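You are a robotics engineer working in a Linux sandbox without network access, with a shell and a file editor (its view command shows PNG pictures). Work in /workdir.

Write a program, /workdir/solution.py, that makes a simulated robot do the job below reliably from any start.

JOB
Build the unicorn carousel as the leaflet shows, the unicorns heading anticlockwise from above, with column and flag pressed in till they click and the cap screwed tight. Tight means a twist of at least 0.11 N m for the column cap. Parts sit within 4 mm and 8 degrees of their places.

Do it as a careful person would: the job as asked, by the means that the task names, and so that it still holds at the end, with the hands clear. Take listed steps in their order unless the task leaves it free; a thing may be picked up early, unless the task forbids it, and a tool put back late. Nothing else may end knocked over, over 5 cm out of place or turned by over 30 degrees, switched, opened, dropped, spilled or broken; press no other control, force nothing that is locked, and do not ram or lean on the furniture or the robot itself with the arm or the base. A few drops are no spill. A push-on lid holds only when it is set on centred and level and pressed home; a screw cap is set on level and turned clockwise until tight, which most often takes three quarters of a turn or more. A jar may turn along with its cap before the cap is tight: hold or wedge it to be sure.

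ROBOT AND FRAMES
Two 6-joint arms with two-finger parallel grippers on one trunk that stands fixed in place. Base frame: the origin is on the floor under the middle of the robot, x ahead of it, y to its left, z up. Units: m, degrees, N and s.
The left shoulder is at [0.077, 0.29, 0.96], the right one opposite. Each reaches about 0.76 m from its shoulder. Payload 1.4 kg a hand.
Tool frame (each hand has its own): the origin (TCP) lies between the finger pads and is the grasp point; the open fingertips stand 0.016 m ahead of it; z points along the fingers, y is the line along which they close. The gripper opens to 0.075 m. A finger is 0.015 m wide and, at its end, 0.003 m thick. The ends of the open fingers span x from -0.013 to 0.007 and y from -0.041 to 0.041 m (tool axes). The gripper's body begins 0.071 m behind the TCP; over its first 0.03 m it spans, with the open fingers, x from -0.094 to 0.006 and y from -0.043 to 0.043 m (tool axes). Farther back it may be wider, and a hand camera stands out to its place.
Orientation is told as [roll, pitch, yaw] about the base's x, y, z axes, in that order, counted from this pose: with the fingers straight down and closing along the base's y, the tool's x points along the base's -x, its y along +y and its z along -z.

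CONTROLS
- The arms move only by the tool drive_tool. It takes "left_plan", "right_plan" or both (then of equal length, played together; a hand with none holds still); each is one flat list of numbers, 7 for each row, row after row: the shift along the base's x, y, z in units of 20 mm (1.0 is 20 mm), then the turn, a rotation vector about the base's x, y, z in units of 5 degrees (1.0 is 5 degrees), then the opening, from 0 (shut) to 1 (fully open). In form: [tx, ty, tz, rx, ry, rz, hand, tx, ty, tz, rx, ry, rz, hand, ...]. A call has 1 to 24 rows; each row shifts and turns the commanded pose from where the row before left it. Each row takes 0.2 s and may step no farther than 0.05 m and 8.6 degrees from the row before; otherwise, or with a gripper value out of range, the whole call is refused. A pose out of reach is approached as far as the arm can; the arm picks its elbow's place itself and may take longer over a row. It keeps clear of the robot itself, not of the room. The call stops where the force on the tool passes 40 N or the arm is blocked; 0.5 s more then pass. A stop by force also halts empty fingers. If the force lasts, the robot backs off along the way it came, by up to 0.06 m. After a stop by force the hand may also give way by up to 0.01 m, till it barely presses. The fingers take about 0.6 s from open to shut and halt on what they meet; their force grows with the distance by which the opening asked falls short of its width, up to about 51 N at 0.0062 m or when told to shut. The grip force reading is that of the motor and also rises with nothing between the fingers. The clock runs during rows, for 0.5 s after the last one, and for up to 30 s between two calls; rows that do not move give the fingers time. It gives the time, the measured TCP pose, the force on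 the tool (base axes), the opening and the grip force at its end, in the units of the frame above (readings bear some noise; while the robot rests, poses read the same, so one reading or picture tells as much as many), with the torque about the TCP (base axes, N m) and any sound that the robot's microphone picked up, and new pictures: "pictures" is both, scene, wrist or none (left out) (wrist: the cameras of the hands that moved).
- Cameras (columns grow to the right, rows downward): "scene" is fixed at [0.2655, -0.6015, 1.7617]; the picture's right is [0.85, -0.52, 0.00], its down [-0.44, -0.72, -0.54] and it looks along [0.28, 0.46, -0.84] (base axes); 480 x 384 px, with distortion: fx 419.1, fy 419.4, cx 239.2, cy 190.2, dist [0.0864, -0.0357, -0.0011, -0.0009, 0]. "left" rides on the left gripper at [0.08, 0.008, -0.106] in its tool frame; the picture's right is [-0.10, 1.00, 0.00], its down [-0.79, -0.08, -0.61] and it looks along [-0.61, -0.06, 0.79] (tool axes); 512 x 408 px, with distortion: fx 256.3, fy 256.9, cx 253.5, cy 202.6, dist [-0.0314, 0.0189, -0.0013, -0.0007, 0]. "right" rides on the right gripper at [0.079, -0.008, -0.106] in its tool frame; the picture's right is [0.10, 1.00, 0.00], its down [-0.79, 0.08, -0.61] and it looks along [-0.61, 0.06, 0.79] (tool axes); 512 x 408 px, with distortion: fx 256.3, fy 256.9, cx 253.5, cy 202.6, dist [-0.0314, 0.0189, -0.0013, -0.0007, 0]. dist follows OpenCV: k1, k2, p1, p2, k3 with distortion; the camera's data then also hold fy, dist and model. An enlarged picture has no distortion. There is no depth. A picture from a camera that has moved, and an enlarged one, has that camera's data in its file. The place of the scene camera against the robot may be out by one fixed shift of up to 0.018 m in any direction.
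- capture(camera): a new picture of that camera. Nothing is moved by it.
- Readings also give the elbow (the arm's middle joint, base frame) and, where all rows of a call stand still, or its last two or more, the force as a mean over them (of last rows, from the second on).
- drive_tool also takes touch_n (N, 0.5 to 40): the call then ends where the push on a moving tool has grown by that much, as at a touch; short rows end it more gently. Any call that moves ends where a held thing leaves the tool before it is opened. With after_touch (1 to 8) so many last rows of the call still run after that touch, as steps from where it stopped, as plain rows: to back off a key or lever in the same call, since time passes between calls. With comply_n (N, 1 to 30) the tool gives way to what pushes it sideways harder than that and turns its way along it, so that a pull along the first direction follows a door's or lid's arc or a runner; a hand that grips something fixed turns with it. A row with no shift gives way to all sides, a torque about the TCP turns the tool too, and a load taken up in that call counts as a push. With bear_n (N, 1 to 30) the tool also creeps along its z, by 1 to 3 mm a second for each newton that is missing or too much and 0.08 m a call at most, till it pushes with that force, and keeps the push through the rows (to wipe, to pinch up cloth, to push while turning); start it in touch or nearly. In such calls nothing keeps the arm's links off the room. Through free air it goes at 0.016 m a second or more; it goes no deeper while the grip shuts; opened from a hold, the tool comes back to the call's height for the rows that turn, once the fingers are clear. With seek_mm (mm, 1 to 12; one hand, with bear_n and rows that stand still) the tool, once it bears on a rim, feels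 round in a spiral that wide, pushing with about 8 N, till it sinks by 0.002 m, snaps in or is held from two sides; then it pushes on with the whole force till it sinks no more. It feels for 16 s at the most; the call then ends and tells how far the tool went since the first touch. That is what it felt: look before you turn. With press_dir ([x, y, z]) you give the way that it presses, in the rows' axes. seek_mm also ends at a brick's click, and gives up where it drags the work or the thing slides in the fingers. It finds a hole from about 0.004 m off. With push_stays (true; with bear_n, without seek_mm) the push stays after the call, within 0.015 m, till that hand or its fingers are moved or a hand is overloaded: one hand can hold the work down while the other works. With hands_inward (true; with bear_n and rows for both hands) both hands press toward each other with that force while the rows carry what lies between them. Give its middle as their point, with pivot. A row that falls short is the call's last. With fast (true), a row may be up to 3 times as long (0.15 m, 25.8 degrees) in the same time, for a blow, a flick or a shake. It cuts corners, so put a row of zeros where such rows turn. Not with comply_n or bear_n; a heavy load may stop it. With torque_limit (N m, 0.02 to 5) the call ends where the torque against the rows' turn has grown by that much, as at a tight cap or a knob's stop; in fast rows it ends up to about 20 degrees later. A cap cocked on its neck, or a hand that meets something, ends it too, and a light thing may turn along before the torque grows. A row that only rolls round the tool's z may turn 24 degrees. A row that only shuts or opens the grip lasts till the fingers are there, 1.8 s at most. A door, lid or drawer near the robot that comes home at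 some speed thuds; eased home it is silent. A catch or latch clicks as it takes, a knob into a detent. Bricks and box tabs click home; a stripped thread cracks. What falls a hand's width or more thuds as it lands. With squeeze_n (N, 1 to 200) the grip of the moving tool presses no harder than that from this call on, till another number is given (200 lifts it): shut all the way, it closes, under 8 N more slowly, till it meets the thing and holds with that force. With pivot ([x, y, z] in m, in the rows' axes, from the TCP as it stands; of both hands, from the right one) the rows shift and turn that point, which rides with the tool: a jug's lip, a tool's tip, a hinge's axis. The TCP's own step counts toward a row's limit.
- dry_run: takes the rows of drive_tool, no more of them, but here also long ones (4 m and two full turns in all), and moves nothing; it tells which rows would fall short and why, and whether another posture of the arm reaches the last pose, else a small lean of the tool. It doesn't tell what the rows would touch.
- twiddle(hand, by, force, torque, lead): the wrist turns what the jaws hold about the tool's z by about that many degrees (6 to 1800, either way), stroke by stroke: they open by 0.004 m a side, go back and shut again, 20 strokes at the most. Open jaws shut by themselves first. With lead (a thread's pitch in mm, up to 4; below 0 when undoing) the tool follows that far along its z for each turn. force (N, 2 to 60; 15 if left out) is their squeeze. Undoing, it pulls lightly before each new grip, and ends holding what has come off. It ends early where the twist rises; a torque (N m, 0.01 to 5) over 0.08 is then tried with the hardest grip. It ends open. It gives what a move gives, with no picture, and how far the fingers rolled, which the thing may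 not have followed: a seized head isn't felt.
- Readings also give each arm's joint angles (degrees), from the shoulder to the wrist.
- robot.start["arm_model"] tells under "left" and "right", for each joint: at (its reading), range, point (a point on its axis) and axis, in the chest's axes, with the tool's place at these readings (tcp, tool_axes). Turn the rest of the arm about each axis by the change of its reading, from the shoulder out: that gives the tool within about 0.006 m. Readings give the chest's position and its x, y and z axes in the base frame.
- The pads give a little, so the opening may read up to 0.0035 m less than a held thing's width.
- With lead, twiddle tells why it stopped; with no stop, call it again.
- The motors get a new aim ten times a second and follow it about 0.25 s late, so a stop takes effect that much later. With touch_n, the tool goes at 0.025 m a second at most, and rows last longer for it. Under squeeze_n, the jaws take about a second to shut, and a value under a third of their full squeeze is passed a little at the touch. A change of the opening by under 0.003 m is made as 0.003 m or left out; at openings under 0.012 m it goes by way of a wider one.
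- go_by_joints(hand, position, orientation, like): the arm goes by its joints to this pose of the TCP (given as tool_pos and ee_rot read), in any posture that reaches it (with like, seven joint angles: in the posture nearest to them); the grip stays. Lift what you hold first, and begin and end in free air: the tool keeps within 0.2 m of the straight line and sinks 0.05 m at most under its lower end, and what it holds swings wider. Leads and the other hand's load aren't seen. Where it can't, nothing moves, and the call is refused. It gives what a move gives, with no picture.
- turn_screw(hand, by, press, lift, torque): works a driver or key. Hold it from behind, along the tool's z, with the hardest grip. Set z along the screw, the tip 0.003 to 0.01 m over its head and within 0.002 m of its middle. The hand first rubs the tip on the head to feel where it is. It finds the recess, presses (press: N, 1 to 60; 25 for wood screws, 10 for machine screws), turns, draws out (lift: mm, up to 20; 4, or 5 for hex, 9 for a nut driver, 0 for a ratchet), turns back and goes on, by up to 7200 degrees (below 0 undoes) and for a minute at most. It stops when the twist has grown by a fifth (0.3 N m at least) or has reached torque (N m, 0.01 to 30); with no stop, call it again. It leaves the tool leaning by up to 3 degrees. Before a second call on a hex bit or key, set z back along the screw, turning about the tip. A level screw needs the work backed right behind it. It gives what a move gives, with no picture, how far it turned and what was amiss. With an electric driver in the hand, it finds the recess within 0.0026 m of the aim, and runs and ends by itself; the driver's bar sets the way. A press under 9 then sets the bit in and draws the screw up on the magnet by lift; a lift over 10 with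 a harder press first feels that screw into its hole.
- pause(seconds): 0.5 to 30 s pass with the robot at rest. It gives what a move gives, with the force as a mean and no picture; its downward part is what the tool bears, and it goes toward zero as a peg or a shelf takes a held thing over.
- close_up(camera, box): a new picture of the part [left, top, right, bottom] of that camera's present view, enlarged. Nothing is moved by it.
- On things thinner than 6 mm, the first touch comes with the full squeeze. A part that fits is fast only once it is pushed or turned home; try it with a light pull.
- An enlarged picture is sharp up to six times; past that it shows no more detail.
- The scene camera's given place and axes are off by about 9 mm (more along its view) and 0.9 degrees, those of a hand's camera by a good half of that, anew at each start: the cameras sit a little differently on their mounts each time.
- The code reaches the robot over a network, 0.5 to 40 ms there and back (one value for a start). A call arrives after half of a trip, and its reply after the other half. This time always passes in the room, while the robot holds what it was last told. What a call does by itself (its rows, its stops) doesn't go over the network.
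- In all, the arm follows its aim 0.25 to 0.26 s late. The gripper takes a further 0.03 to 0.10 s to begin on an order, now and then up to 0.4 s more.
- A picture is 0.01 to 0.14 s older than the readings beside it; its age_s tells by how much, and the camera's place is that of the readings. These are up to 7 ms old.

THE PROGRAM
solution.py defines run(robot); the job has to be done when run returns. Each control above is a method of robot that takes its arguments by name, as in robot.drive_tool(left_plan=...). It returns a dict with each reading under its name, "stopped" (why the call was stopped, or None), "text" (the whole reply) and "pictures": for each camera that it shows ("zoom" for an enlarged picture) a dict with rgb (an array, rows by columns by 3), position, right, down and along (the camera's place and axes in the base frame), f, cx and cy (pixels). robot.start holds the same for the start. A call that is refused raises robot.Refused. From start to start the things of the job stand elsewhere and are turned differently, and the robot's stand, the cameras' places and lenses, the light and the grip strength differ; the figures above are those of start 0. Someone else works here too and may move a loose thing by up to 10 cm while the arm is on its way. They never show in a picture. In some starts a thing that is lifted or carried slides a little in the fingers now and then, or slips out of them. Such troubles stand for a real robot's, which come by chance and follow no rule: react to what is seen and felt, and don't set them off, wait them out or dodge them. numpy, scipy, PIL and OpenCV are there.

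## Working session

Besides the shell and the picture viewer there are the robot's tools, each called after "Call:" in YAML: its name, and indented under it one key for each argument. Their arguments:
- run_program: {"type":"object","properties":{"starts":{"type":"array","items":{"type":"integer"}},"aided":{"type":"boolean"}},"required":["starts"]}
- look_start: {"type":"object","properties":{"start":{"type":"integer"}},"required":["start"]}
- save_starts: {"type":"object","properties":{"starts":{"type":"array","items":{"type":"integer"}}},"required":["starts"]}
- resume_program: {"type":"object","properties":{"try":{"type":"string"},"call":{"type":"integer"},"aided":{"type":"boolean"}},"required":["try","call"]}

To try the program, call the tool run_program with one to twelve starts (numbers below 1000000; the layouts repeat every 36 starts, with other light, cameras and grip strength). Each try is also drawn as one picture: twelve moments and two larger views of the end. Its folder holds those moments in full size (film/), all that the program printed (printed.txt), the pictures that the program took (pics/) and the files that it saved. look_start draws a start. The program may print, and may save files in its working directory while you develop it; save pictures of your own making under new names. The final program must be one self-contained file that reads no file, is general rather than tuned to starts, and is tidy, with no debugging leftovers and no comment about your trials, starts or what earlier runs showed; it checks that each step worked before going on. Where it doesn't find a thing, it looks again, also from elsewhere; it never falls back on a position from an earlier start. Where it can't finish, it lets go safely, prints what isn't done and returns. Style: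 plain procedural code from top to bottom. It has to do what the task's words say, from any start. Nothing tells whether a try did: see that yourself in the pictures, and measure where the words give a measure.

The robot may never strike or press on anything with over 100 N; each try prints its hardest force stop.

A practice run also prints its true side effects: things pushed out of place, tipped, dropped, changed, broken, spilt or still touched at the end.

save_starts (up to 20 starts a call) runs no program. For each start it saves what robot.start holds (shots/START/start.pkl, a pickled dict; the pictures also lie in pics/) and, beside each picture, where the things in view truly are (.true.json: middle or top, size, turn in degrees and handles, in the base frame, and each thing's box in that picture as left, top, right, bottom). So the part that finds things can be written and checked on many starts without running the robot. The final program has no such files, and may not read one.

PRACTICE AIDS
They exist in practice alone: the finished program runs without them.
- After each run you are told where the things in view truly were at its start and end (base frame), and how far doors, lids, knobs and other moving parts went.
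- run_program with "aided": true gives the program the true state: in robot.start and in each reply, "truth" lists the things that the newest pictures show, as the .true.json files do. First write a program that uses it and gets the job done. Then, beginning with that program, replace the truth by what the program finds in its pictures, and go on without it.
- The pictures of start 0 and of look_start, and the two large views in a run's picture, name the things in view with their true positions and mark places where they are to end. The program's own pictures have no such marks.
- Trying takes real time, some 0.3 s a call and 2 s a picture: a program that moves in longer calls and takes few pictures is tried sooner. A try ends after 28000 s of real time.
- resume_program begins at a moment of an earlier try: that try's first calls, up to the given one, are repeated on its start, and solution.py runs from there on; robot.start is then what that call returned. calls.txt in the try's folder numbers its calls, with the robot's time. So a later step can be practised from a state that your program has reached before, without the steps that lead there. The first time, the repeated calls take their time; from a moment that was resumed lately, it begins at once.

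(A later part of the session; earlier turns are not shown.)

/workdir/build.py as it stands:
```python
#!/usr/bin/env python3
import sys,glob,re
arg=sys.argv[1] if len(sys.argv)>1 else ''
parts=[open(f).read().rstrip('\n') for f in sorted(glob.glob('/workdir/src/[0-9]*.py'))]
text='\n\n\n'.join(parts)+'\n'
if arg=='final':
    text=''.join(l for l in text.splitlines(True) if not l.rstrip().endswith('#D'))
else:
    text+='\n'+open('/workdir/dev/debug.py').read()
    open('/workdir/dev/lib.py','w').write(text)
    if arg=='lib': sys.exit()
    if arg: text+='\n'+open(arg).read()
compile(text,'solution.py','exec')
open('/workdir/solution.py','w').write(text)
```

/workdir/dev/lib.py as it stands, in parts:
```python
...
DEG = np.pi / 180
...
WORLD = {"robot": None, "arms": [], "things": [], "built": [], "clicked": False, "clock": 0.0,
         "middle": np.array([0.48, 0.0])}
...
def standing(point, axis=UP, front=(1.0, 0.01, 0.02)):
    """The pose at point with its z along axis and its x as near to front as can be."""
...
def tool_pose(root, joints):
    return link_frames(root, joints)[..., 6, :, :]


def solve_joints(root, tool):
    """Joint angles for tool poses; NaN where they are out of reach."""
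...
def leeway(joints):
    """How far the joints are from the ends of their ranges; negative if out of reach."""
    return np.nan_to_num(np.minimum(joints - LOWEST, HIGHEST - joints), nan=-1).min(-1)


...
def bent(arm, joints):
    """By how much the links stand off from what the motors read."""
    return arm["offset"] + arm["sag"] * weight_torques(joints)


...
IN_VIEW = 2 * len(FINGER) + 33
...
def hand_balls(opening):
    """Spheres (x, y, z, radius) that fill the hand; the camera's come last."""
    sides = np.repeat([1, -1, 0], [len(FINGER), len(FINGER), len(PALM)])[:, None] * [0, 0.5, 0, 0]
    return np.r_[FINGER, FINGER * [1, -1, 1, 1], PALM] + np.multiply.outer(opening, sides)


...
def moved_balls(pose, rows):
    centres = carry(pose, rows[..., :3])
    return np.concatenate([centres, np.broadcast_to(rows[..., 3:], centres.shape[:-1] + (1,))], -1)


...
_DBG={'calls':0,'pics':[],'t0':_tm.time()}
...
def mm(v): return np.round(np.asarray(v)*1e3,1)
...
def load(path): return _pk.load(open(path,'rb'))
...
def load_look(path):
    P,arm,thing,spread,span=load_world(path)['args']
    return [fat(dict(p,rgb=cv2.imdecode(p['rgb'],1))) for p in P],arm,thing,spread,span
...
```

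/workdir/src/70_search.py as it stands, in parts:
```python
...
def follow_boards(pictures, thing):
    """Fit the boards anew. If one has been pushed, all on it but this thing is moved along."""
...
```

```bash
cd /workdir; ls runs/078_start30/pics | grep json | tr '\n' ' '; ./build.py lib; cat > dev/t68.py <<'E'
from lib import *
from lib import _DBG
import lib,time,json,glob,sys
_DBG['draw']=0;_DBG['looks']=0; lib.say=print
def pic(f):
    j=json.load(open(f));rgb=cv2.imread(f[:-4]+'png')[:,:,::-1].copy()
    cam=standing(j['position'],j['along'],j['right']);best=None
    for a in WORLD['arms']:
        q=solve_joints(a['stand'],cam@inv(a['given mount']))
        if leeway(q)>-4*DEG and (best is None or norm(a['stand'][:3,3]-cam[:3,3])<best[0]): best=(norm(a['stand'][:3,3]-cam[:3,3]),a,q)
    _,a,q=best;tool=tool_pose(a['root'],q+bent(a,q))
    return {"rgb":rgb,"f":j['f'],"centre":np.array([j['cx'],j['cy']]),"pose":tool@a['mount'],"arm":a,"scale":j['f']/.4,"smooth":cv2.GaussianBlur(rgb.astype(np.float32),(0,0),.8),"hands":moved_balls(tool,hand_balls(a['width'])[:IN_VIEW]),"loads":[]}
fs=[f for f in sorted(glob.glob('../runs/078_start30/pics/*zoom.json')) if json.load(open(f))['f']<270]
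load_look('../runs/078_start30/looks/0920.pkl')
groups=[]
for f in fs:
    p=pic(f);print(f[-14:],p['arm']['side'],mm(p['pose'][:3,3]),end='; ');groups.append(p)
for k in range(0,len(groups)-2,3):
    P,arm,thing,_,_=load_look('../runs/078_start30/looks/0920.pkl');t=time.time()
    print(k);follow_boards([pic(f) for f in fs[k:k+3]],thing);print(f'{time.time()-t:.1f}')
E
./py t68.py
```

```text
000_left.json 000_right.json 000_scene.json 005_zoom.json 009_zoom.json 011_zoom.json 015_zoom.json 018_zoom.json 020_zoom.json 023_zoom.json 025_zoom.json 028_zoom.json 032_zoom.json 034_zoom.json 040_zoom.json 044_zoom.json 047_zoom.json 051_zoom.json 054_zoom.json 057_zoom.json 059_zoom.json 062_zoom.json 064_zoom.json 068_zoom.json 071_zoom.json 074_zoom.json 077_zoom.json 081_zoom.json 085_zoom.json 087_zoom.json 091_zoom.json 093_zoom.json 097_zoom.json 099_zoom.json 1001_zoom.json 1004_zoom.json 1006_zoom.json 1008_zoom.json 1010_zoom.json 1013_zoom.json 1015_zoom.json 1018_zoom.json 1021_zoom.json 1023_zoom.json 1026_zoom.json 102_zoom.json 1030_zoom.json 104_zoom.json 106_zoom.json 109_zoom.json 112_zoom.json 116_zoom.json 118_zoom.json 122_zoom.json 124_zoom.json 127_zoom.json 130_zoom.json 135_zoom.json 139_zoom.json 141_zoom.json 143_zoom.json 148_zoom.json 151_zoom.json 155_zoom.json 160_zoom.json 164_zoom.json 168_zoom.json 170_zoom.json 173_zoom.json 177_zoom.json 180_zoom.json 182_zoom.json 184_zoom.json 188_zoom.json 199_zoom.json 203_zoom.json 207_zoom.json 213_zoom.json 214_zoom.json 220_zoom.json 221_zoom.json 223_zoom.json 224_zoom.json 226_zoom.json 227_zoom.json 230_zoom.json 231_zoom.json 236_zoom.json 245_zoom.json 246_zoom.json 252_zoom.json 253_zoom.json 255_zoom.json 256_zoom.json 258_zoom.json 259_zoom.json 261_zoom.json 262_zoom.json 264_zoom.json 265_zoom.json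 268_zoom.json 269_zoom.json 271_zoom.json 272_zoom.json 274_zoom.json 275_zoom.json 279_zoom.json 280_zoom.json 286_zoom.json 296_zoom.json 297_zoom.json 300_zoom.json 301_zoom.json 303_zoom.json 304_zoom.json 307_zoom.json 308_zoom.json 311_zoom.json 312_zoom.json 317_zoom.json 325_zoom.json 326_zoom.json 330_zoom.json 331_zoom.json 333_zoom.json 334_zoom.json 336_zoom.json 337_zoom.json 339_zoom.json 340_zoom.json 343_zoom.json 344_zoom.json 349_zoom.json 356_zoom.json 357_zoom.json 364_zoom.json 365_zoom.json 367_zoom.json 368_zoom.json 370_zoom.json 371_zoom.json 373_zoom.json 374_zoom.json 377_zoom.json 378_zoom.json 383_zoom.json 391_zoom.json 392_zoom.json 398_zoom.json 399_zoom.json 405_zoom.json 406_zoom.json 412_zoom.json 413_zoom.json 419_zoom.json 420_zoom.json 427_zoom.json 428_zoom.json 430_zoom.json 431_zoom.json 433_zoom.json 434_zoom.json 437_zoom.json 438_zoom.json 453_zoom.json 462_zoom.json 463_zoom.json 468_zoom.json 469_zoom.json 475_zoom.json 476_zoom.json 478_zoom.json 479_zoom.json 481_zoom.json 482_zoom.json 484_zoom.json 485_zoom.json 488_zoom.json 489_zoom.json 493_zoom.json 502_zoom.json 503_zoom.json 507_zoom.json 508_zoom.json 510_zoom.json 511_zoom.json 513_zoom.json 514_zoom.json 516_zoom.json 517_zoom.json 519_zoom.json 520_zoom.json 523_zoom.json 524_zoom.json 529_zoom.json 537_zoom.json 538_zoom.json 545_zoom.json 546_zoom.json 548_zoom.json 549_zoom.json 551_zoom.json 552_zoom.json 554_zoom.json 555_zoom.json 557_zoom.json 558_zoom.json 561_zoom.json 562_zoom.json 566_zoom.json 567_zoom.json 571_zoom.json 580_zoom.json 583_zoom.json 585_zoom.json 587_zoom.json 591_zoom.json 600_zoom.json 603_zoom.json 606_zoom.json 608_zoom.json 611_zoom.json 615_zoom.json 618_zoom.json 621_zoom.json 623_zoom.json 626_zoom.json 629_zoom.json 631_zoom.json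 634_zoom.json 636_zoom.json 640_zoom.json 642_zoom.json 645_zoom.json 647_zoom.json 650_zoom.json 653_zoom.json 655_zoom.json 658_zoom.json 661_zoom.json 664_zoom.json 666_zoom.json 682_zoom.json 685_zoom.json 687_zoom.json 689_zoom.json 693_zoom.json 696_zoom.json 698_zoom.json 701_zoom.json 703_zoom.json 706_zoom.json 709_zoom.json 712_zoom.json 716_zoom.json 718_zoom.json 720_zoom.json 722_zoom.json 725_zoom.json 727_zoom.json 729_zoom.json 731_zoom.json 733_zoom.json 735_zoom.json 737_zoom.json 740_zoom.json 742_zoom.json 744_zoom.json 747_zoom.json 749_zoom.json 752_zoom.json 754_zoom.json 757_zoom.json 761_zoom.json 763_zoom.json 766_zoom.json 768_zoom.json 770_zoom.json 772_zoom.json 775_zoom.json 777_zoom.json 780_zoom.json 782_zoom.json 785_zoom.json 787_zoom.json 789_zoom.json 791_zoom.json 795_zoom.json 798_zoom.json 801_zoom.json 803_zoom.json 806_zoom.json 809_zoom.json 811_zoom.json 814_zoom.json 816_zoom.json 819_zoom.json 821_zoom.json 823_zoom.json 826_zoom.json 828_zoom.json 830_zoom.json 832_zoom.json 835_zoom.json 837_zoom.json 839_zoom.json 841_zoom.json 844_zoom.json 847_zoom.json 849_zoom.json 853_zoom.json 855_zoom.json 858_zoom.json 860_zoom.json 862_zoom.json 865_zoom.json 868_zoom.json 872_zoom.json 875_zoom.json 877_zoom.json 880_zoom.json 882_zoom.json 884_zoom.json 886_zoom.json 888_zoom.json 890_zoom.json 892_zoom.json 895_zoom.json 898_zoom.json 900_zoom.json 902_zoom.json 904_zoom.json 906_zoom.json 909_zoom.json 912_zoom.json 916_zoom.json 918_zoom.json 920_zoom.json 923_zoom.json 926_zoom.json 928_zoom.json 930_zoom.json 932_zoom.json 936_zoom.json 938_zoom.json 941_zoom.json 943_zoom.json 946_zoom.json 949_zoom.json 951_zoom.json 954_zoom.json 956_zoom.json 959_zoom.json 962_zoom.json 964_zoom.json 966_zoom.json 969_zoom.json 971_zoom.json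 973_zoom.json 977_zoom.json 980_zoom.json 982_zoom.json 985_zoom.json 988_zoom.json 991_zoom.json 993_zoom.json 996_zoom.json 998_zoom.json /005_zoom.json left [ 268.5  -18.9 1106.8]; /009_zoom.json left [ 524.5  264.1 1112.2]; /068_zoom.json left [ 351.5  295.3 1075.3]; /071_zoom.json left [ 386.2  626.1 1135.4]; /074_zoom.json left [ 175.    61.5 1054.3]; /077_zoom.json left [ 231.5  388.8 1016. ]; /081_zoom.json left [ 523.   242.1 1042.3]; /085_zoom.json left [ 434.8  149.6 1031.6]; /087_zoom.json left [ 170.7  208.6 1034.2]; /091_zoom.json right [ 286.1 -374.1 1039.2]; /093_zoom.json right [ 367.1   38.1 1064.7]; /097_zoom.json right [ 447.4 -487.3 1086.8]; /099_zoom.json right [ 234.6 -531.7 1020.6]; 1001_zoom.json left [ 319.7  640.  1058.8]; 1004_zoom.json left [ 399.5   90.9 1063.7]; 1006_zoom.json right [ 211.   -99.9 1031.3]; 1008_zoom.json left [ 382.9  373.1 1060. ]; 1010_zoom.json left [ 173.6  435.9 1015.5]; 1013_zoom.json right [ 316.5 -293.9 1035. ]; 1015_zoom.json right [ 452.7 -129.1  941.1]; 1018_zoom.json right [ 453.3 -503.5  981.7]; 1021_zoom.json left [ 261.7   90.2 1036.5]; 1023_zoom.json right [ 245.4 -388.7 1036. ]; 1026_zoom.json right [ 525.  -210.7 1091.7]; /102_zoom.json right [ 239.     1.  1089.2]; 1030_zoom.json right [ 570.5 -312.1  999.1]; /104_zoom.json right [ 518.4 -214.6 1029.3]; /106_zoom.json right [ 198.7  -96.3 1071.4]; /245_zoom.json right [452.4 -78.4 838.4]; /252_zoom.json right [453.  -82.1 823.8]; /264_zoom.json right [453.5 -80.5 827.6]; /268_zoom.json right [453.6 -80.4 824.1]; /296_zoom.json right [459.5 -83.1 884.2]; /300_zoom.json right [459.5 -90.1 875.5]; /303_zoom.json right [458.8 -90.9 871.9]; /307_zoom.json right [465.9 -85.5 853.4]; /356_zoom.json right [ 477.6 -140.8  846.3]; /364_zoom.json right [ 481.1 -136.2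  839.2]; /367_zoom.json right [ 479.7 -136.1  834.7]; /370_zoom.json right [ 479.4 -135.8  833.5]; /373_zoom.json right [ 478.5 -134.3  822.7]; /391_zoom.json left [419.7   3.4 845.5]; /398_zoom.json left [423.8   3.2 844.2]; /405_zoom.json left [424.5   3.7 845.4]; /412_zoom.json left [424.5   3.1 845.5]; /419_zoom.json left [425.7   3.3 846.2]; /427_zoom.json left [425.3   0.9 842.7]; /430_zoom.json left [423.8   0.4 836.8]; /433_zoom.json left [421.7   1.6 824.4]; /462_zoom.json right [ 571.5 -158.5  839.2]; /468_zoom.json right [ 577.8 -161.6  836.6]; /475_zoom.json right [ 576.3 -159.9  834.7]; /478_zoom.json right [ 574.4 -159.8  831.2]; /481_zoom.json right [ 573.9 -160.1  829. ]; /484_zoom.json right [ 573.9 -158.8  823.3]; /566_zoom.json left [408.   97.7 959.1]; /611_zoom.json right [ 409.5 -285.3 1077.7]; /615_zoom.json right [ 404.4 -547.1 1032.1]; /618_zoom.json right [387.7 -17.7 964. ]; /621_zoom.json left [ 309.3  229.2 1048.7]; /623_zoom.json left [ 432.7  435.5 1032.4]; /626_zoom.json left [457.   97.5 982.2]; /629_zoom.json left [ 505.8  342.7 1055.3]; /631_zoom.json left [440.1 664.  970.3]; /634_zoom.json right [ 256.7  -55.  1036.7]; /636_zoom.json left [ 490.8  317.2 1046.4]; /640_zoom.json right [ 295.8 -286.2 1080.5]; /642_zoom.json right [ 447.5 -540.7 1017.1]; /645_zoom.json left [ 350.4   95.4 1062.7]; /647_zoom.json right [ 373.7  -16.8 1102.4]; /650_zoom.json right [ 423.5 -609.6 1050.9]; /653_zoom.json right [ 195.9 -150.3  985. ]; /655_zoom.json right [ 593.6 -222.3 1022.2]; /687_zoom.json right [ 359.3 -197.6 1041.3]; /689_zoom.json right [ 326.2 -466.3 1031. ]; /693_zoom.json right [ 468.9 -252.2 1046.7]; /696_zoom.json left [ 259.6  229.3 1084.5]; /698_zoom.json left [ 441.8  419.3 1086.6]; /701_zoom.json right [ 361.9  -28.8 1014.7];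 /703_zoom.json left [ 494.4  188.8 1035.1]; /706_zoom.json left [ 414.9  556.3 1109.9]; /709_zoom.json right [ 135.8 -131.4 1052.2]; /712_zoom.json left [ 587.3  291.7 1001.3]; /716_zoom.json right [ 457.5 -352.4 1090.6]; /718_zoom.json right [ 413.2 -177.5 1041.9]; /720_zoom.json right [ 298.8    0.5 1042.6]; /722_zoom.json right [ 315.7 -419.4 1015.9]; /725_zoom.json right [ 455.5 -483.1 1012.7]; /727_zoom.json right [ 192.9 -172.5  992.4]; /729_zoom.json right [ 353.7 -639.3 1082.8]; /740_zoom.json right [ 527.3 -403.1 1018.8]; /742_zoom.json right [ 243.5 -245.7 1043.5]; /744_zoom.json right [314.2 -43.3 990. ]; /747_zoom.json left [ 284.1  257.7 1017.3]; /749_zoom.json left [ 477.   103.7 1053.3]; /752_zoom.json left [ 532.4  334.  1023.5]; /754_zoom.json left [ 428.4  649.1 1035. ]; /757_zoom.json left [ 534.8  340.  1075.4]; /761_zoom.json right [ 245.3  -20.  1036. ]; /763_zoom.json left [ 342.7    8.5 1071.6]; /766_zoom.json right [ 301.7 -300.5 1037.8]; /768_zoom.json right [ 304.4  -56.9 1008.4]; /770_zoom.json right [ 406.5 -608.2 1010. ]; /772_zoom.json right [ 524.8 -284.  1053.5]; /775_zoom.json right [ 477.  -187.2 1002.5]; /777_zoom.json left [ 296.5  121.8 1003. ]; /780_zoom.json right [ 194.5 -545.9 1026.1]; /791_zoom.json right [ 389.7 -197.6 1082.5]; /795_zoom.json right [ 381.3 -479.1 1044. ]; /798_zoom.json right [ 484.9 -129.3 1051.5]; /801_zoom.json left [ 278.2  209.  1036.4]; /803_zoom.json left [ 430.8  593.  1070.6]; /806_zoom.json left [ 398.3   65.1 1062.7]; /809_zoom.json left [ 453.5  443.  1115.3]; /811_zoom.json left [ 502.8  306.8 1034.2]; /814_zoom.json right [ 227.6  -68.6 1057.7]; /816_zoom.json left [276.3 274.6 959.3]; /819_zoom.json right [ 391.1 -330.9 1008.2]; /821_zoom.json right [ 482.5 -112.8 1008. ]; /823_zoom.json left [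 253.2   60.4 1035.8]; /826_zoom.json right [ 324.5 -533.1  990.4]; /828_zoom.json right [ 541.3 -392.9 1015. ]; /830_zoom.json right [ 340.7 -639.5 1041.7]; /832_zoom.json right [ 175.8 -216.1  998.5]; /844_zoom.json right [ 479.5 -273.3 1075.2]; /847_zoom.json right [ 185.6 -367.5  994.5]; /849_zoom.json right [ 525.3 -476.2 1025.5]; /853_zoom.json left [ 332.6  252.3 1108.6]; /855_zoom.json left [ 243.5   76.6 1012.1]; /858_zoom.json left [ 495.1  643.6 1031.2]; /860_zoom.json left [ 289.1  533.3 1049.8]; /862_zoom.json left [ 443.1  330.7 1086.9]; /865_zoom.json left [ 309.4    6.  1067.5]; /868_zoom.json left [556.5 462.4 994.5]; /872_zoom.json right [ 308.9 -331.2 1096.3]; /875_zoom.json right [ 534.5  -95.9 1037.8]; /877_zoom.json left [ 248.1   97.1 1027.6]; /880_zoom.json right [ 526.3 -348.2  980.5]; /882_zoom.json right [ 333.1 -597.5 1027.2]; /884_zoom.json right [ 144.8  -97.7 1010.6]; /886_zoom.json right [ 196.4 -466.7 1028.9]; /912_zoom.json right [ 467.6 -277.3 1127. ]; /916_zoom.json right [ 193.8 -298.   961.4]; /918_zoom.json right [ 441.4 -119.8 1035.2]; /936_zoom.json left [ 349.5  245.7 1057.9]; /938_zoom.json left [ 353.5  114.7 1053.6]; /941_zoom.json left [ 360.4  514.  1061.4]; /943_zoom.json left [227.1  41.5 990.3]; /946_zoom.json left [ 464.4  393.5 1086. ]; /949_zoom.json left [202.6 355.2 987.6]; /951_zoom.json left [ 389.   596.7 1031.2]; /954_zoom.json right [ 396.9 -413.3 1056.2]; /956_zoom.json right [ 258.7  -89.5 1036.6]; /959_zoom.json right [475.9 -29.  994.3]; /962_zoom.json right [ 329.7 -600.  1005.9]; /964_zoom.json right [ 446.6 -273.  1007.6]; /966_zoom.json left [ 163.9   53.2 1018.1]; /969_zoom.json right [  99.  -428.7 1030.4]; /988_zoom.json right [ 486.8 -343.3 1033.7]; /991_zoom.json right [ 334.7  -85.8 1034.4]; /993_zoom.json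 right [ 177.6 -455.8 1015.9]; /996_zoom.json left [ 303.6  230.1 1060.3]; /998_zoom.json left [ 447.6  376.1 1043.2]; 0
board pole board 0.71 0.00 [ 60 115  11] [-1.  -0.2 -0.2][-0.02 -0.02  0.23]
board unicorn board 0.74 0.00 [107   5 146] [-0.1 -0.4  0.3][ 0.04  0.06 -0.26]
0.2
3
board pole board 0.67 0.68 [  0 142   0] [ 0.5 -3.7 -0.2][ 0.02 -0.01 -0.17]
board unicorn board 0.82 0.00 [136 126 143] [ 0.1 -0.1  0.1][ 0.04 -0.02  0.05]
1.1
6
board pole board 0.56 0.67 [46  0 41] [-51.9  -6.6  -1.1][-0.14  0.12 -0.11]
board unicorn board 0.83 0.00 [ 16 138 149] [-0.4 -1.6  0.5][-0.04  0.03 -0.1 ]
1.3
9
board pole board 0.68 0.68 [224 196 204] [-0.2  1.1 -0.2][-0.04 -0.06  0.08]
board unicorn board 0.40 0.40 [43  0 39] [-1.6  3.7  0.1][-0.   -0.01 -0.37]
2.8
12
board pole board 0.70 0.00 [208  42   0] [ 0.2 -0.2 -0.2][-0.06  0.08 -0.14]
board unicorn board 0.80 0.00 [  0 122 164] [-0.6  0.   0.1][ 0.04 -0.02 -0.1 ]
0.2
15
board pole board 0.57 0.89 [48  0 31] [28.3 18.1  0.3][ 0.14  0.07 -1.2 ]
board unicorn board 0.82 0.00 [125  94 135] [0.6 0.8 0.4][ 0.02 -0.03 -0.02]
1.2
18
board pole board 0.26 0.81 [234 289 280] [33.4 10.6 -0.4][ 0.2  -0.13 -0.65]
board unicorn board 0.86 0.00 [26  0 43] [ 1.6  4.3 -0.1][ 0.04 -0.04 -0.16]
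1.5
21
board pole board 0.32 0.83 [ 73 207   6] [34.9  6.6  1.6][ 0.28  0.04 -0.74]
board unicorn board 0.73 0.00 [26  0 54] [-4.  -1.2  0. ][-0.06  0.03  0.68]
1.2
24
board pole board 0.55 0.56 [133  93 143] [-0.4  2.9 -0.6][ 0.18 -0.27 -0.45]
board unicorn board 0.00 0.09 [24  0  0] [-40.6 -42.8  -0. ][ 0.    0.   -2.43]
2.1
27
board pole board 0.80 0.00 [215   0   0] [ 1.1 -0.5 -0.1][-0.05 -0.03  0.2 ]
board unicorn board 0.68 0.69 [57 45 25] [-0.9  0.3 -0. ][-0.1  -0.04 -0.53]
1.8
30
board pole board 0.00 0.00 [0 0 0] [-40. -40.   0.][0. 0. 0.]
board unicorn board 0.76 0.00 [27 25 57] [-3.2  2.6  0.1][-0.01  0.03 -0.31]
1.0
33
board pole board 0.00 0.00 [0 0 0] [-40. -40.   0.][0. 0. 0.]
board unicorn board 0.94 0.00 [63 67 62] [-1.5 -0.9 -0.8][-0.15  0.16 -0.08]
1.0
36
board pole board 0.00 0.29 [ 9 23 31] [52.  38.4  0.2][ 0.04 -0.04 -2.45]
board unicorn board 0.53 0.56 [12  9 10] [-3.2 -1.6 -0.2][-0.11  0.02  2.78]
2.7
39
board pole board 0.00 0.29 [24 28  0] [73.9 41.   0.5][ 0.07 -0.08 -3.98]
board unicorn board 0.77 0.00 [ 8 10 65] [-2.1 -4.4  0.2][-0.3   0.28 -0.28]
1.1
42
board pole board 0.00 0.00 [0 0 0] [-40. -40.   0.][0. 0. 0.]
board unicorn board 0.89 0.00 [68 68 68] [ 0.7 -1.9  0.3][-0.48  0.37  0.03]
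1.0
45
board pole board 0.00 0.00 [0 0 0] [-40. -40.   0.][0. 0. 0.]
board unicorn board 0.88 0.00 [68 69 70] [ 1.2 -1.5  0.2][-0.45  0.34 -0.02]
1.0
48
board pole board 0.00 0.00 [0 0 0] [-40. -40.   0.][0. 0. 0.]
board unicorn board 0.84 0.00 [66 47 37] [-1.4 -0.  -0.1][-0.08  0.3   0.5 ]
1.0
51
board pole board 0.00 0.00 [0 0 0] [-40. -40.   0.][0. 0. 0.]
board unicorn board 0.73 0.00 [39 34 32] [-2.7  2.   0.1][0.06 0.02 0.65]
1.1
54
board pole board 0.50 0.73 [  0 147 200] [33.9  6.6  0.5][ 0.5  -0.03 -1.06]
board unicorn board 0.62 0.62 [24  0  0] [-5.6  1.4  0.1][-0.06  0.02  2.43]
2.6
57
board pole board 0.32 0.82 [251 232  10] [33.3  9.2 -0.5][-0.02 -0.26 -0.49]
board unicorn board 0.74 0.00 [ 15   0 150] [ 0.1 -2.1 -0.1][-0.   -0.04 -0.16]
1.4
60
board pole board 0.57 0.84 [70  0  0] [33.7 10.9 -0.5][ 0.1  -0.09 -0.61]
board unicorn board 0.91 0.00 [139 167 103] [-1.2  1.3  0.7][0.16 0.03 0.03]
1.0
63
board pole board 0.53 0.87 [ 75 136  98] [30.9 11.8 -0.6][ 0.24 -0.35 -0.74]
board unicorn board 0.88 0.00 [ 62 105  56] [-0.1  2.1  1.7][ 0.29  0.34 -0.34]
1.4
66
board pole board 0.34 0.78 [216 255 182] [34.6  8.5  1.3][ 0.11 -0.03 -0.75]
board unicorn board 0.64 0.64 [ 0 18  0] [ 2.9 -3.6  0.1][-0.02  0.02 -0.54]
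2.5
69
board pole board 0.33 0.83 [ 95 140 180] [34.3  8.7 -0.1][ 0.14  0.05 -0.85]
board unicorn board 0.82 0.00 [ 0  0 68] [1.6 3.8 0.3][-0.01 -0.14 -0.13]
1.3
72
board pole board 0.29 0.81 [  0 161 237] [33.3 10.9  0.4][-0.01 -0.05 -0.73]
board unicorn board 0.89 0.00 [49  0 50] [ 2.  -1.1 -0.1][-0.09 -0.03 -0.25]
1.3
75
board pole board 0.47 0.91 [150   0 101] [33.4 11.2 -0.2][ 0.08 -0.12 -0.46]
board unicorn board 0.92 0.00 [  0 156  99] [-0.8  0.2  0. ][ 0.04  0.06 -0.03]
1.3
78
board pole board 0.00 0.52 [11  0  0] [22.6 17.1  0. ][ 0.01 -0.01 -1.56]
board unicorn board 0.86 0.00 [141  86  91] [-0.7  1.9  0.5][-0.03  0.15 -0.1 ]
0.9
81
board pole board 0.36 0.88 [138 102 174] [32.4 14.3 -0.3][ 0.23 -0.02 -0.62]
board unicorn board 0.68 0.68 [104   0   0] [13.4 21.   0.1][ 0.05 -0.13 -1.27]
2.7
84
board pole board 0.42 0.89 [237 148 195] [33.5 11.4 -0.2][ 0.12 -0.14 -0.51]
board unicorn board 0.72 0.00 [ 0 98  0] [-1.6  2.2  0.2][-0.07 -0.01 -0.32]
1.5
87
board pole board 0.44 0.90 [ 73 118 213] [34.2 10.7 -0. ][ 0.12 -0.1  -0.82]
board unicorn board 0.89 0.00 [  0 113  32] [-0.2  1.5  0.2][-0.04 -0.02  0.1 ]
1.3
90
board pole board 0.40 0.87 [184 183 220] [32.6 10.9  0.3][ 0.1   0.07 -0.61]
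board unicorn board 0.80 0.00 [ 0 80  0] [0.2 3.4 0.4][ 0.05 -0.1  -0.23]
1.5
93
board pole board 0.76 0.00 [14  0 58] [ 3.7 10.6 -0.1][-0.01  0.05 -1.15]
board unicorn board 0.90 0.00 [161 157  85] [-0.8 -0.3  0.2][ 0.02  0.01 -0.04]
0.2
96
board pole board 0.43 0.80 [ 66   0 166] [28.8 15.8 -0.3][ 0.24 -0.27 -1.36]
board unicorn board 0.91 0.00 [150  93 101] [-0.6  0.8  1.2][ 0.03  0.07 -0.2 ]
1.2
99
board pole board 0.34 0.85 [  0 232 171] [34.1 11.9 -0.1][ 0.   -0.08 -0.59]
board unicorn board 0.86 0.00 [143  11  84] [-0.   2.1  0.2][ 0.01 -0.09 -0.15]
1.2
102
board pole board 0.36 0.94 [230 173 196] [32.9  9.7 -0.1][ 0.21 -0.23 -0.75]
board unicorn board 0.79 0.00 [42 18  0] [-0.9  1.2 -0.2][0.01 0.03 0.03]
1.4
105
board pole board 0.43 0.86 [ 63 204 172] [34.7  8.9  1.7][ 0.09 -0.13 -0.83]
board unicorn board 0.65 0.69 [52  0  0] [ 6.6 -7.1 -0.2][0.02 0.02 1.74]
2.3
108
board pole board 0.43 0.91 [237 249  52] [33.2 10.1 -0.3][ 0.09 -0.17 -0.58]
board unicorn board 0.92 0.00 [  6   0 174] [-0.1 -0.7  0.1][ 0.07 -0.04 -0.15]
1.4
111
board pole board 0.28 0.76 [32  0  0] [32.8 11.4 -0.1][ 0.02 -0.02 -0.64]
board unicorn board 0.85 0.00 [162 164  46] [-1.   1.   0.4][ 0.07  0.03 -0.02]
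0.9
114
board pole board 0.49 0.88 [ 14 218   0] [28.2 14.3 -0.4][ 0.17 -0.05 -1.9 ]
board unicorn board 0.95 0.00 [121  43 153] [0.2 0.9 1.1][-0.09 -0.03 -0.12]
1.1
117
board pole board 0.28 0.74 [281 233 100] [35.1 11.1  1. ][ 0.14 -0.04 -0.5 ]
board unicorn board 0.72 0.00 [ 0  0 78] [-2.5 -5.9  0.1][-0.05 -0.04  0.75]
1.3
120
board pole board 0.42 0.84 [262  81 180] [33.2  9.9  0.4][ 0.14  0.   -0.71]
board unicorn board 0.85 0.00 [65 51  6] [ 1.3 -1.7 -0.1][-0.06  0.   -0.2 ]
1.3
123
board pole board 0.39 0.92 [185 181 157] [33.8 11.1  1. ][ 0.1   0.01 -0.64]
board unicorn board 0.80 0.00 [36  0 24] [ 6.4  4.4 -0.1][0.02 0.02 0.16]
1.3
126
board pole board 0.41 0.91 [277   0  24] [32.2 11.1  0.1][ 0.   -0.2  -0.56]
board unicorn board 0.81 0.00 [  0 141 149] [-0.1 -1.9  0.5][-0.07 -0.02 -0.2 ]
1.2
129
board pole board 0.44 0.78 [ 7 33  0] [32.8 19.3 -0.1][ 0.02 -0.03 -0.62]
board unicorn board 0.91 0.00 [ 88 120 109] [-0.8 -0.7 -0.3][ 0.03  0.14 -0.18]
1.0
132
board pole board 0.47 0.86 [  0  69 218] [33.8 13.4  0.1][ 0.04  0.01 -0.44]
board unicorn board 0.83 0.00 [72 52 20] [-0.8  0.3  0. ][0.01 0.01 0.11]
1.3
135
board pole board 0.33 0.77 [230 118  74] [35.1  9.8  1.1][-0.02  0.41 -0.57]
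board unicorn board 0.70 0.00 [ 0 66 39] [-1.1 -6.2  0.4][-0.17 -0.01  0.99]
1.3
138
board pole board 0.43 0.90 [154 188 222] [34.7 10.4  0.3][ 0.1  -0.09 -0.91]
board unicorn board 0.84 0.00 [ 0 99  0] [0.  2.7 0.4][ 0.01 -0.05 -0.22]
1.3
141
board pole board 0.47 0.92 [160 181 191] [33.4 11.6  0.3][ 0.27  0.   -0.52]
board unicorn board 0.76 0.00 [17 18  0] [-0.2  1.4  0.3][-0.05 -0.1  -0.07]
1.4
144
board pole board 0.43 0.50 [12  0  0] [15.8  9.2  0.2][ 0.01 -0.01 -0.52]
board unicorn board 0.81 0.00 [159 173 134] [-0.  -0.9  0.2][ 0.01 -0.04 -0.19]
1.1
147
board pole board 0.61 0.86 [178  55   5] [33.6  9.1  0. ][ 0.08  0.05 -0.66]
board unicorn board 0.92 0.00 [ 95 100 134] [-0.5  0.7  0.3][ 0.04  0.02 -0.02]
1.3
150
board pole board 0.40 0.89 [ 40 227 191] [34.3 12.  -0.1][ 0.15 -0.17 -0.65]
board unicorn board 0.75 0.00 [159  25   0] [-0.6  0.9  0. ][0.02 0.04 0.05]
1.4
153
board pole board 0.49 0.85 [234 222 111] [33.3 10.3  0.5][ 0.15 -0.12 -0.78]
board unicorn board 0.80 0.00 [ 0  8 58] [-0.   1.1 -0.1][-0.    0.01 -0.01]
1.4
156
board pole board 0.39 0.90 [141 133 244] [34.   9.4  1.8][ 0.24  0.14 -0.49]
board unicorn board 0.83 0.00 [88 77  0] [-0.7 -9.2  0.4][-0.23  0.14  0.31]
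1.3
159
board pole board 0.37 0.80 [183 170  39] [34.7 10.4 -0.1][ 0.12 -0.04 -0.59]
board unicorn board 0.89 0.00 [  0  30 150] [ 0.5 -1.   0.2][ 0.04 -0.04 -0.19]
1.4
```

```bash
cd /workdir; ls; wc -l src/*; cat src/85_turning*
```

```text
build.py
dev
lg
mont.py
pics
py
runs
shots
solution.py
src
start0
   123 src/10_poses.py
   116 src/20_arm.py
   187 src/30_motion.py
   109 src/40_shapes.py
   176 src/45_parts.py
   174 src/50_room.py
   307 src/60_vision.py
   173 src/65_views.py
   404 src/70_search.py
   357 src/75_plans.py
   721 src/80_handling.py
   250 src/85_turning.py
   105 src/87_headings.py
   323 src/90_steps.py
    48 src/99_run.py
  3573 total
# ------------------------------------------------------------------------ turning about the axis

STEP = 5 * DEG
LEAD = 3.2 * MM / (2 * np.pi)                 # the cap's way down for each radian
TWIST, ENOUGH = 0.165, 0.14                   # N m aimed at and accepted; 0.11 is asked
FELT = 0.05                                   # N m that stand out from the readings' noise


def arcs(arm, point, opening, obstacles, wanted):
    """The best run of tool poses, STEP apart and anticlockwise, in which the fingertips grip an
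    upright axis at a point; gives its cost, too."""
    headings = bearing(point - arm["root"][:3, 3]) + np.arange(-30, 31) * STEP
    best = (np.inf, None)
    for tilt in np.arange(0, 71, 10) * DEG:
        tools = (shift(*point) @ hand_pose(headings, np.full(len(headings), tilt))
                 @ shift(-3 * MM, 0, -7 * MM))
        joints = solve_joints(arm["root"], tools)
        costs = awkwardness(joints)
        good = np.isfinite(costs)
        costs[good] += crowding(arm, joints[good], opening, obstacles)
        for length in range(3, min(int(abs(wanted) / STEP) + 2, 37)):
            runs = np.lib.stride_tricks.sliding_window_view(costs, length + 1).max(1)
            cost = runs.min() + 0.6 * np.ceil(abs(wanted) / STEP / length - 0.01)
            if cost < best[0]:
                best = (cost, tools[runs.argmin():][:length + 1])
    return best


def stroke(arm, tools):
    """Turn what stands between the jaws along a run of tool poses; gives by how much."""
    set_jaws(arm, 0)
    if not 0.02 < arm["width"] < 0.035:
        raise Trouble("the hand is not holding the column's top")
    start = tool_now(arm)
    follow(arm, solve_joints(arm["root"], tools[1:]), 0.011, learn=False)
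    angle = difference(tool_now(arm), start)[5]
    say("stroke", arm["side"], dg(angle), mm(arm["width"]), md(difference(tool_now(arm), tools[-1])))  #D
    return angle


def spin_deck(angle):
    """Turn the deck, with all that is on it, by the column's neck or by the cap on that."""
    column, capped = things_of("column")[0], things_of("cap")[0]["placed"]
    neck, opening = carry(column["pose"], (158 if capped else 146) * MM * UP), 0.043
    options = [(*arcs(arm, neck, opening, WORLD["things"], angle), arm) for arm in WORLD["arms"]]
    _, tools, arm = min(options, key=lambda option: option[0])
    if tools is None:
        raise Trouble("the deck cannot be turned")
    tools = tools[::int(np.sign(angle))]
    park(other(arm))
    approach(arm, tools[0], opening, 8)
    glide(arm, tools[0])
    while True:
        run = tools[:round(abs(angle) / STEP) + 1]
        settle(arm, run[0], np.zeros(3), ROUGH, 2)
        turned = stroke(arm, run)
        spin_model(turned)
        angle -= turned
        set_jaws(arm, opening)
        if abs(angle) < 2 * STEP:
            break
        follow(arm, solve_joints(arm["root"], run[::-1][1:]), 0.02)
    draw_back(arm, WORLD["things"])


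def rim_grips(arm):
    """Tool poses in which the fingertips pinch the deck's rim from above and below; best first."""
    around, skew, dip = RANDOM.uniform((0, -25, 10), (360, 25, 25), (4000, 3)).T * DEG
    tools = (things_of("deck")[0]["pose"] @ turn(Z, around) @ shift(75 * MM, 0, 7.5 * MM)
             @ turn(Z, np.pi + skew) @ turn(Y, np.pi / 2 + dip)
             @ turn(Z, RANDOM.choice([-90, 90], len(dip)) * DEG)
             @ shift(-1.5 * MM, 0, (7.5 * np.sin(dip) - 9) * MM))
    joints = solve_joints(arm["root"], tools)
    costs = awkwardness(joints) + 2 * dip + abs(skew)
    good = cheapest(costs, 600)
    costs = costs[good] + crowding(arm, joints[good], 0.028, WORLD["things"])
    return [(costs[i], tools[good[i]]) for i in cheapest(costs, 12)]


def plan_screwing(point, chance):
    """The arm that is to turn the cap, its strokes, and the pose in which the other one holds.

    Chance has a say in the choice, so that a plan that has failed is not simply repeated.
    """
    best = (np.inf, None, None, None)
    for holder, bias in zip(WORLD["arms"], RANDOM.uniform(0, chance, 2)):
        for cost, tool in rim_grips(holder):
            busy = arm_things(holder, solve_joints(holder["root"], tool))
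            more, tools = arcs(other(holder), point, 0.044, WORLD["things"] + [
                {**one, "kind": "arm"} for one in busy], 2 * np.pi)
            cost += more + bias + RANDOM.uniform(0, chance)
            if cost < best[0] and way_out(holder, tool, 0.028, WORLD["things"]) is not None:
                best = (cost, other(holder), tools, tool)
    if best[1] is None:
        raise Trouble("the cap cannot be reached for screwing")
    say("screwing", best[1]["side"], f"{best[0]:.1f}", len(best[2]), dg(np.arccos(-best[2][0, 2, 2])))  #D
    return best[1:]


def moment_about(arm, point, count):
    """The mean of some readings of the moment about the upright through a point of the tool."""
    wrenches = [arm["wrench"]]
    for _ in range(count - 1):
        take_readings(WORLD["robot"].pause(seconds=0.5))
        _DBG["calls"] += 1  #D
        wrenches.append(arm["wrench"])
    wrench = np.mean(wrenches, 0)
    return wrench[5] - np.cross(tool_now(arm)[:3, :3] @ point, wrench[:3])[2]


def sight(arm, part, neighbour):
    """Fit two parts of the carousel in this hand's picture alone, so in its arm's own frame."""
    pictures, relative = [snap(arm, middle_of(part), 0.09)], inv(part["pose"]) @ neighbour["pose"]
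    looked(pictures, arm, part, neighbour, 0)  #D
    beliefs = [near(part, 3, 0.7), near(neighbour, (0.5, 0.5, 1.5), 0.7, relative, part)]
    fit(pictures, [([part], 8 * MM)], beliefs)
    fit(pictures, [([part, neighbour], 0)], beliefs)
    say("sight", arm["side"], f"{share_of([part]):.2f} {share_of([neighbour]):.2f}", part["points"], neighbour["points"], md(difference(part["pose"], beliefs[0][2])), mm((inv(neighbour["pose"]) @ part["pose"])[:3, 3]))  #D
    if share_of([part]) < 0.45:
        raise Trouble(f"the {part['kind']} is not where it was")


def pinch_rim(arm, hold):
    """Pinch the deck's rim, anew if it has crept away; hold is counted from the deck's middle."""
    base, deck = carousel()[0], things_of("deck")[0]
    sight(arm, deck, base)
    tool = shift(*deck["pose"][:3, 3]) @ hold
    base["pose"] = base["home"] = shift(*base["pose"][:2, 3], TABLE)
    ride()
    error = difference(tool @ shift(z=12 * MM), tool_now(arm) @ shift(z=12 * MM))
    say("pinch", md(error), mm(arm["width"]))  #D
    if arm["opening"] or norm(error[:2]) > 2.5 * MM:
        set_jaws(arm, 0.028)
        glide(arm, tool)
        settle(arm, tool, 12 * MM * UP, gauge_for((1, 1, 0.6), 2), 4)
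        set_jaws(arm, 0)
    if not 0.01 < arm["width"] < 0.02:
        raise Trouble("the hand is not holding the deck's rim")


def find_cap(arm):
    """Where this hand is to take the cap; also notes how far down that has been screwed."""
    canopy, cap = things_of("canopy")[0], things_of("cap")[0]
    sight(arm, cap, canopy)
    point = carry(cap["pose"], 9.5 * MM * UP)
    height = carry(canopy["seat"] @ inv(canopy["pose"]), cap["pose"][:3, 3])[2]
    cap["seat"][2, 3] = np.clip(height, 149 * MM, 156 * MM)
    ride()
    say("cap at", mm(height))  #D
    return point


def screw_stroke(arm, tools, point, force, idle=(), wary=False):
    """Turn along a run of tool poses, pressing on a point, till the twist is up or stays high.

    Gives rows of the step's number, the moment read and the twist. The joints' friction shows in
    the moments, so what such rows of idle strokes tell is taken off. It turns three steps at a
    time while no twist is felt.
    """
    path = solve_joints(arm["root"], shift(z=-np.arange(len(tools)) * STEP * LEAD) @ tools)
    ways, axis = ways_along(path), carry(inv(tools[0]), point)
    step, readings, strain = 0, [], [0.0] if wary else []
    while step < len(ways) and len(strain) < 8 and sum(strain[-1:]) < TWIST:
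        rows = []
        for k in range(step, min(step + (1 if strain else 3), len(ways))):
            give = give_for(arm, path[k + 1], axis, -force * min(k / 2 + 0.5, 1) * UP,
                            -sum(strain[-1:]) * UP)
            rows += [command_for(arm, joints, ways[k]) + give
                     for joints in (path[k:k + 2].mean(0), path[k + 1])]
        drive(arm, rows)
        step, friction = k + 1, np.inf
        if idle:
            steps, moments, _ = np.transpose(idle)
            friction = np.average(moments, weights=np.exp(-((steps - step) / 3) ** 2))
        doubtful = strain or moment_about(arm, axis, 1) - friction > FELT
        moment = moment_about(arm, axis, 5 if doubtful else 1 if idle else 3)
        readings.append((step, moment, moment - friction))
        strain = strain + [moment - friction] if moment - friction > FELT else []
    drive(arm, [command_for(arm, path[step], np.zeros(6)) + give * part for part in (0.6, 0.3, 0)])
    say("twists", *[f"{k}:{1000 * (t if idle else m):.0f}" for k, m, t in readings], mm(arm["width"]))  #D
    return readings


def shut_on_cap(arm):
    set_jaws(arm, 0)
    if abs(arm["width"] / MM - HOLDS["cap"][0]) > 4:
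        raise Trouble("the hand is not holding the cap properly")


def click_again(arm, tools):
    """Press the column, which has popped out of its catch, back in by the cap."""
    joints = solve_joints(arm["root"], tools)
    give = give_for(arm, joints, np.zeros(3), -20 * UP)
    best = np.argmin(norm(give, axis=1) / (10 * DEG) + awkwardness(joints + 0.7 * give))
    follow(arm, joints[:best + 1], 0.025)
    for force in FITS["column"].forces:
        settle(arm, tools[best], np.zeros(3), ROUGH, 2)
        shut_on_cap(arm)
        press(arm, 7 * MM * UP, force)
        set_jaws(arm, 0.044)
        if WORLD["clicked"]:
            return follow(arm, joints[best::-1], 0.025)
    raise Trouble("the column does not click in again")


def screw_cap(attempt):
    """Hold the deck by its rim and turn the cap till it takes enough twist."""
    deck, cap = things_of("deck")[0], things_of("cap")[0]
    planned = carry(cap["pose"], 6 * MM * UP)
    arm, tools, hold = plan_screwing(planned, 3 * attempt)
    holder, tools = other(arm), shift(*-planned) @ tools[::-1]
    park(arm)
    approach(holder, hold, 0.028, 7)
    hold = shift(*-deck["pose"][:3, 3]) @ hold
    pinch_rim(holder, hold)
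    above = shift(*carry(cap["pose"], 12 * MM * UP)) @ tools[0]
    approach(arm, above, 0.044, 30)
    glide(arm, above)
    idle, force, turned, twist = [], 3.5, 0, 0
    while force < 7 and turned < 1200 * DEG:
        point = find_cap(arm)
        run = shift(*point) @ tools
        if not WORLD["clicked"]:
            set_jaws(holder, 0.028)
            click_again(arm, run)
            pinch_rim(holder, hold)
            continue
        settle(arm, run[0], np.zeros(3), ROUGH, 2)
        if not idle:
            idle = screw_stroke(arm, run, point, 0)
            follow(arm, solve_joints(arm["root"], run[::-1]), 0.025)
            continue
        shut_on_cap(arm)
        readings = screw_stroke(arm, run, point, force, idle, twist > FELT)
        set_jaws(arm, 0.044)
        steps, _, twist = readings[-1]
        turned += steps * STEP
        cap["seat"][2, 3] -= steps * STEP * LEAD
        if twist > ENOUGH and WORLD["clicked"]:
            break
        force += 1.5 * (steps < len(run) - 1)
        idle += readings if twist < FELT else []
        follow(arm, solve_joints(arm["root"], run[steps::-1]), 0.025)
        pinch_rim(holder, hold)
    ride()
    let_go(arm, cap)
    set_jaws(holder, 0.028)
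    draw_back(holder, WORLD["things"])
    if twist < ENOUGH or cap["seat"][2, 3] > 153 * MM or not WORLD["clicked"]:
        raise Trouble("the cap does not get tight")
```

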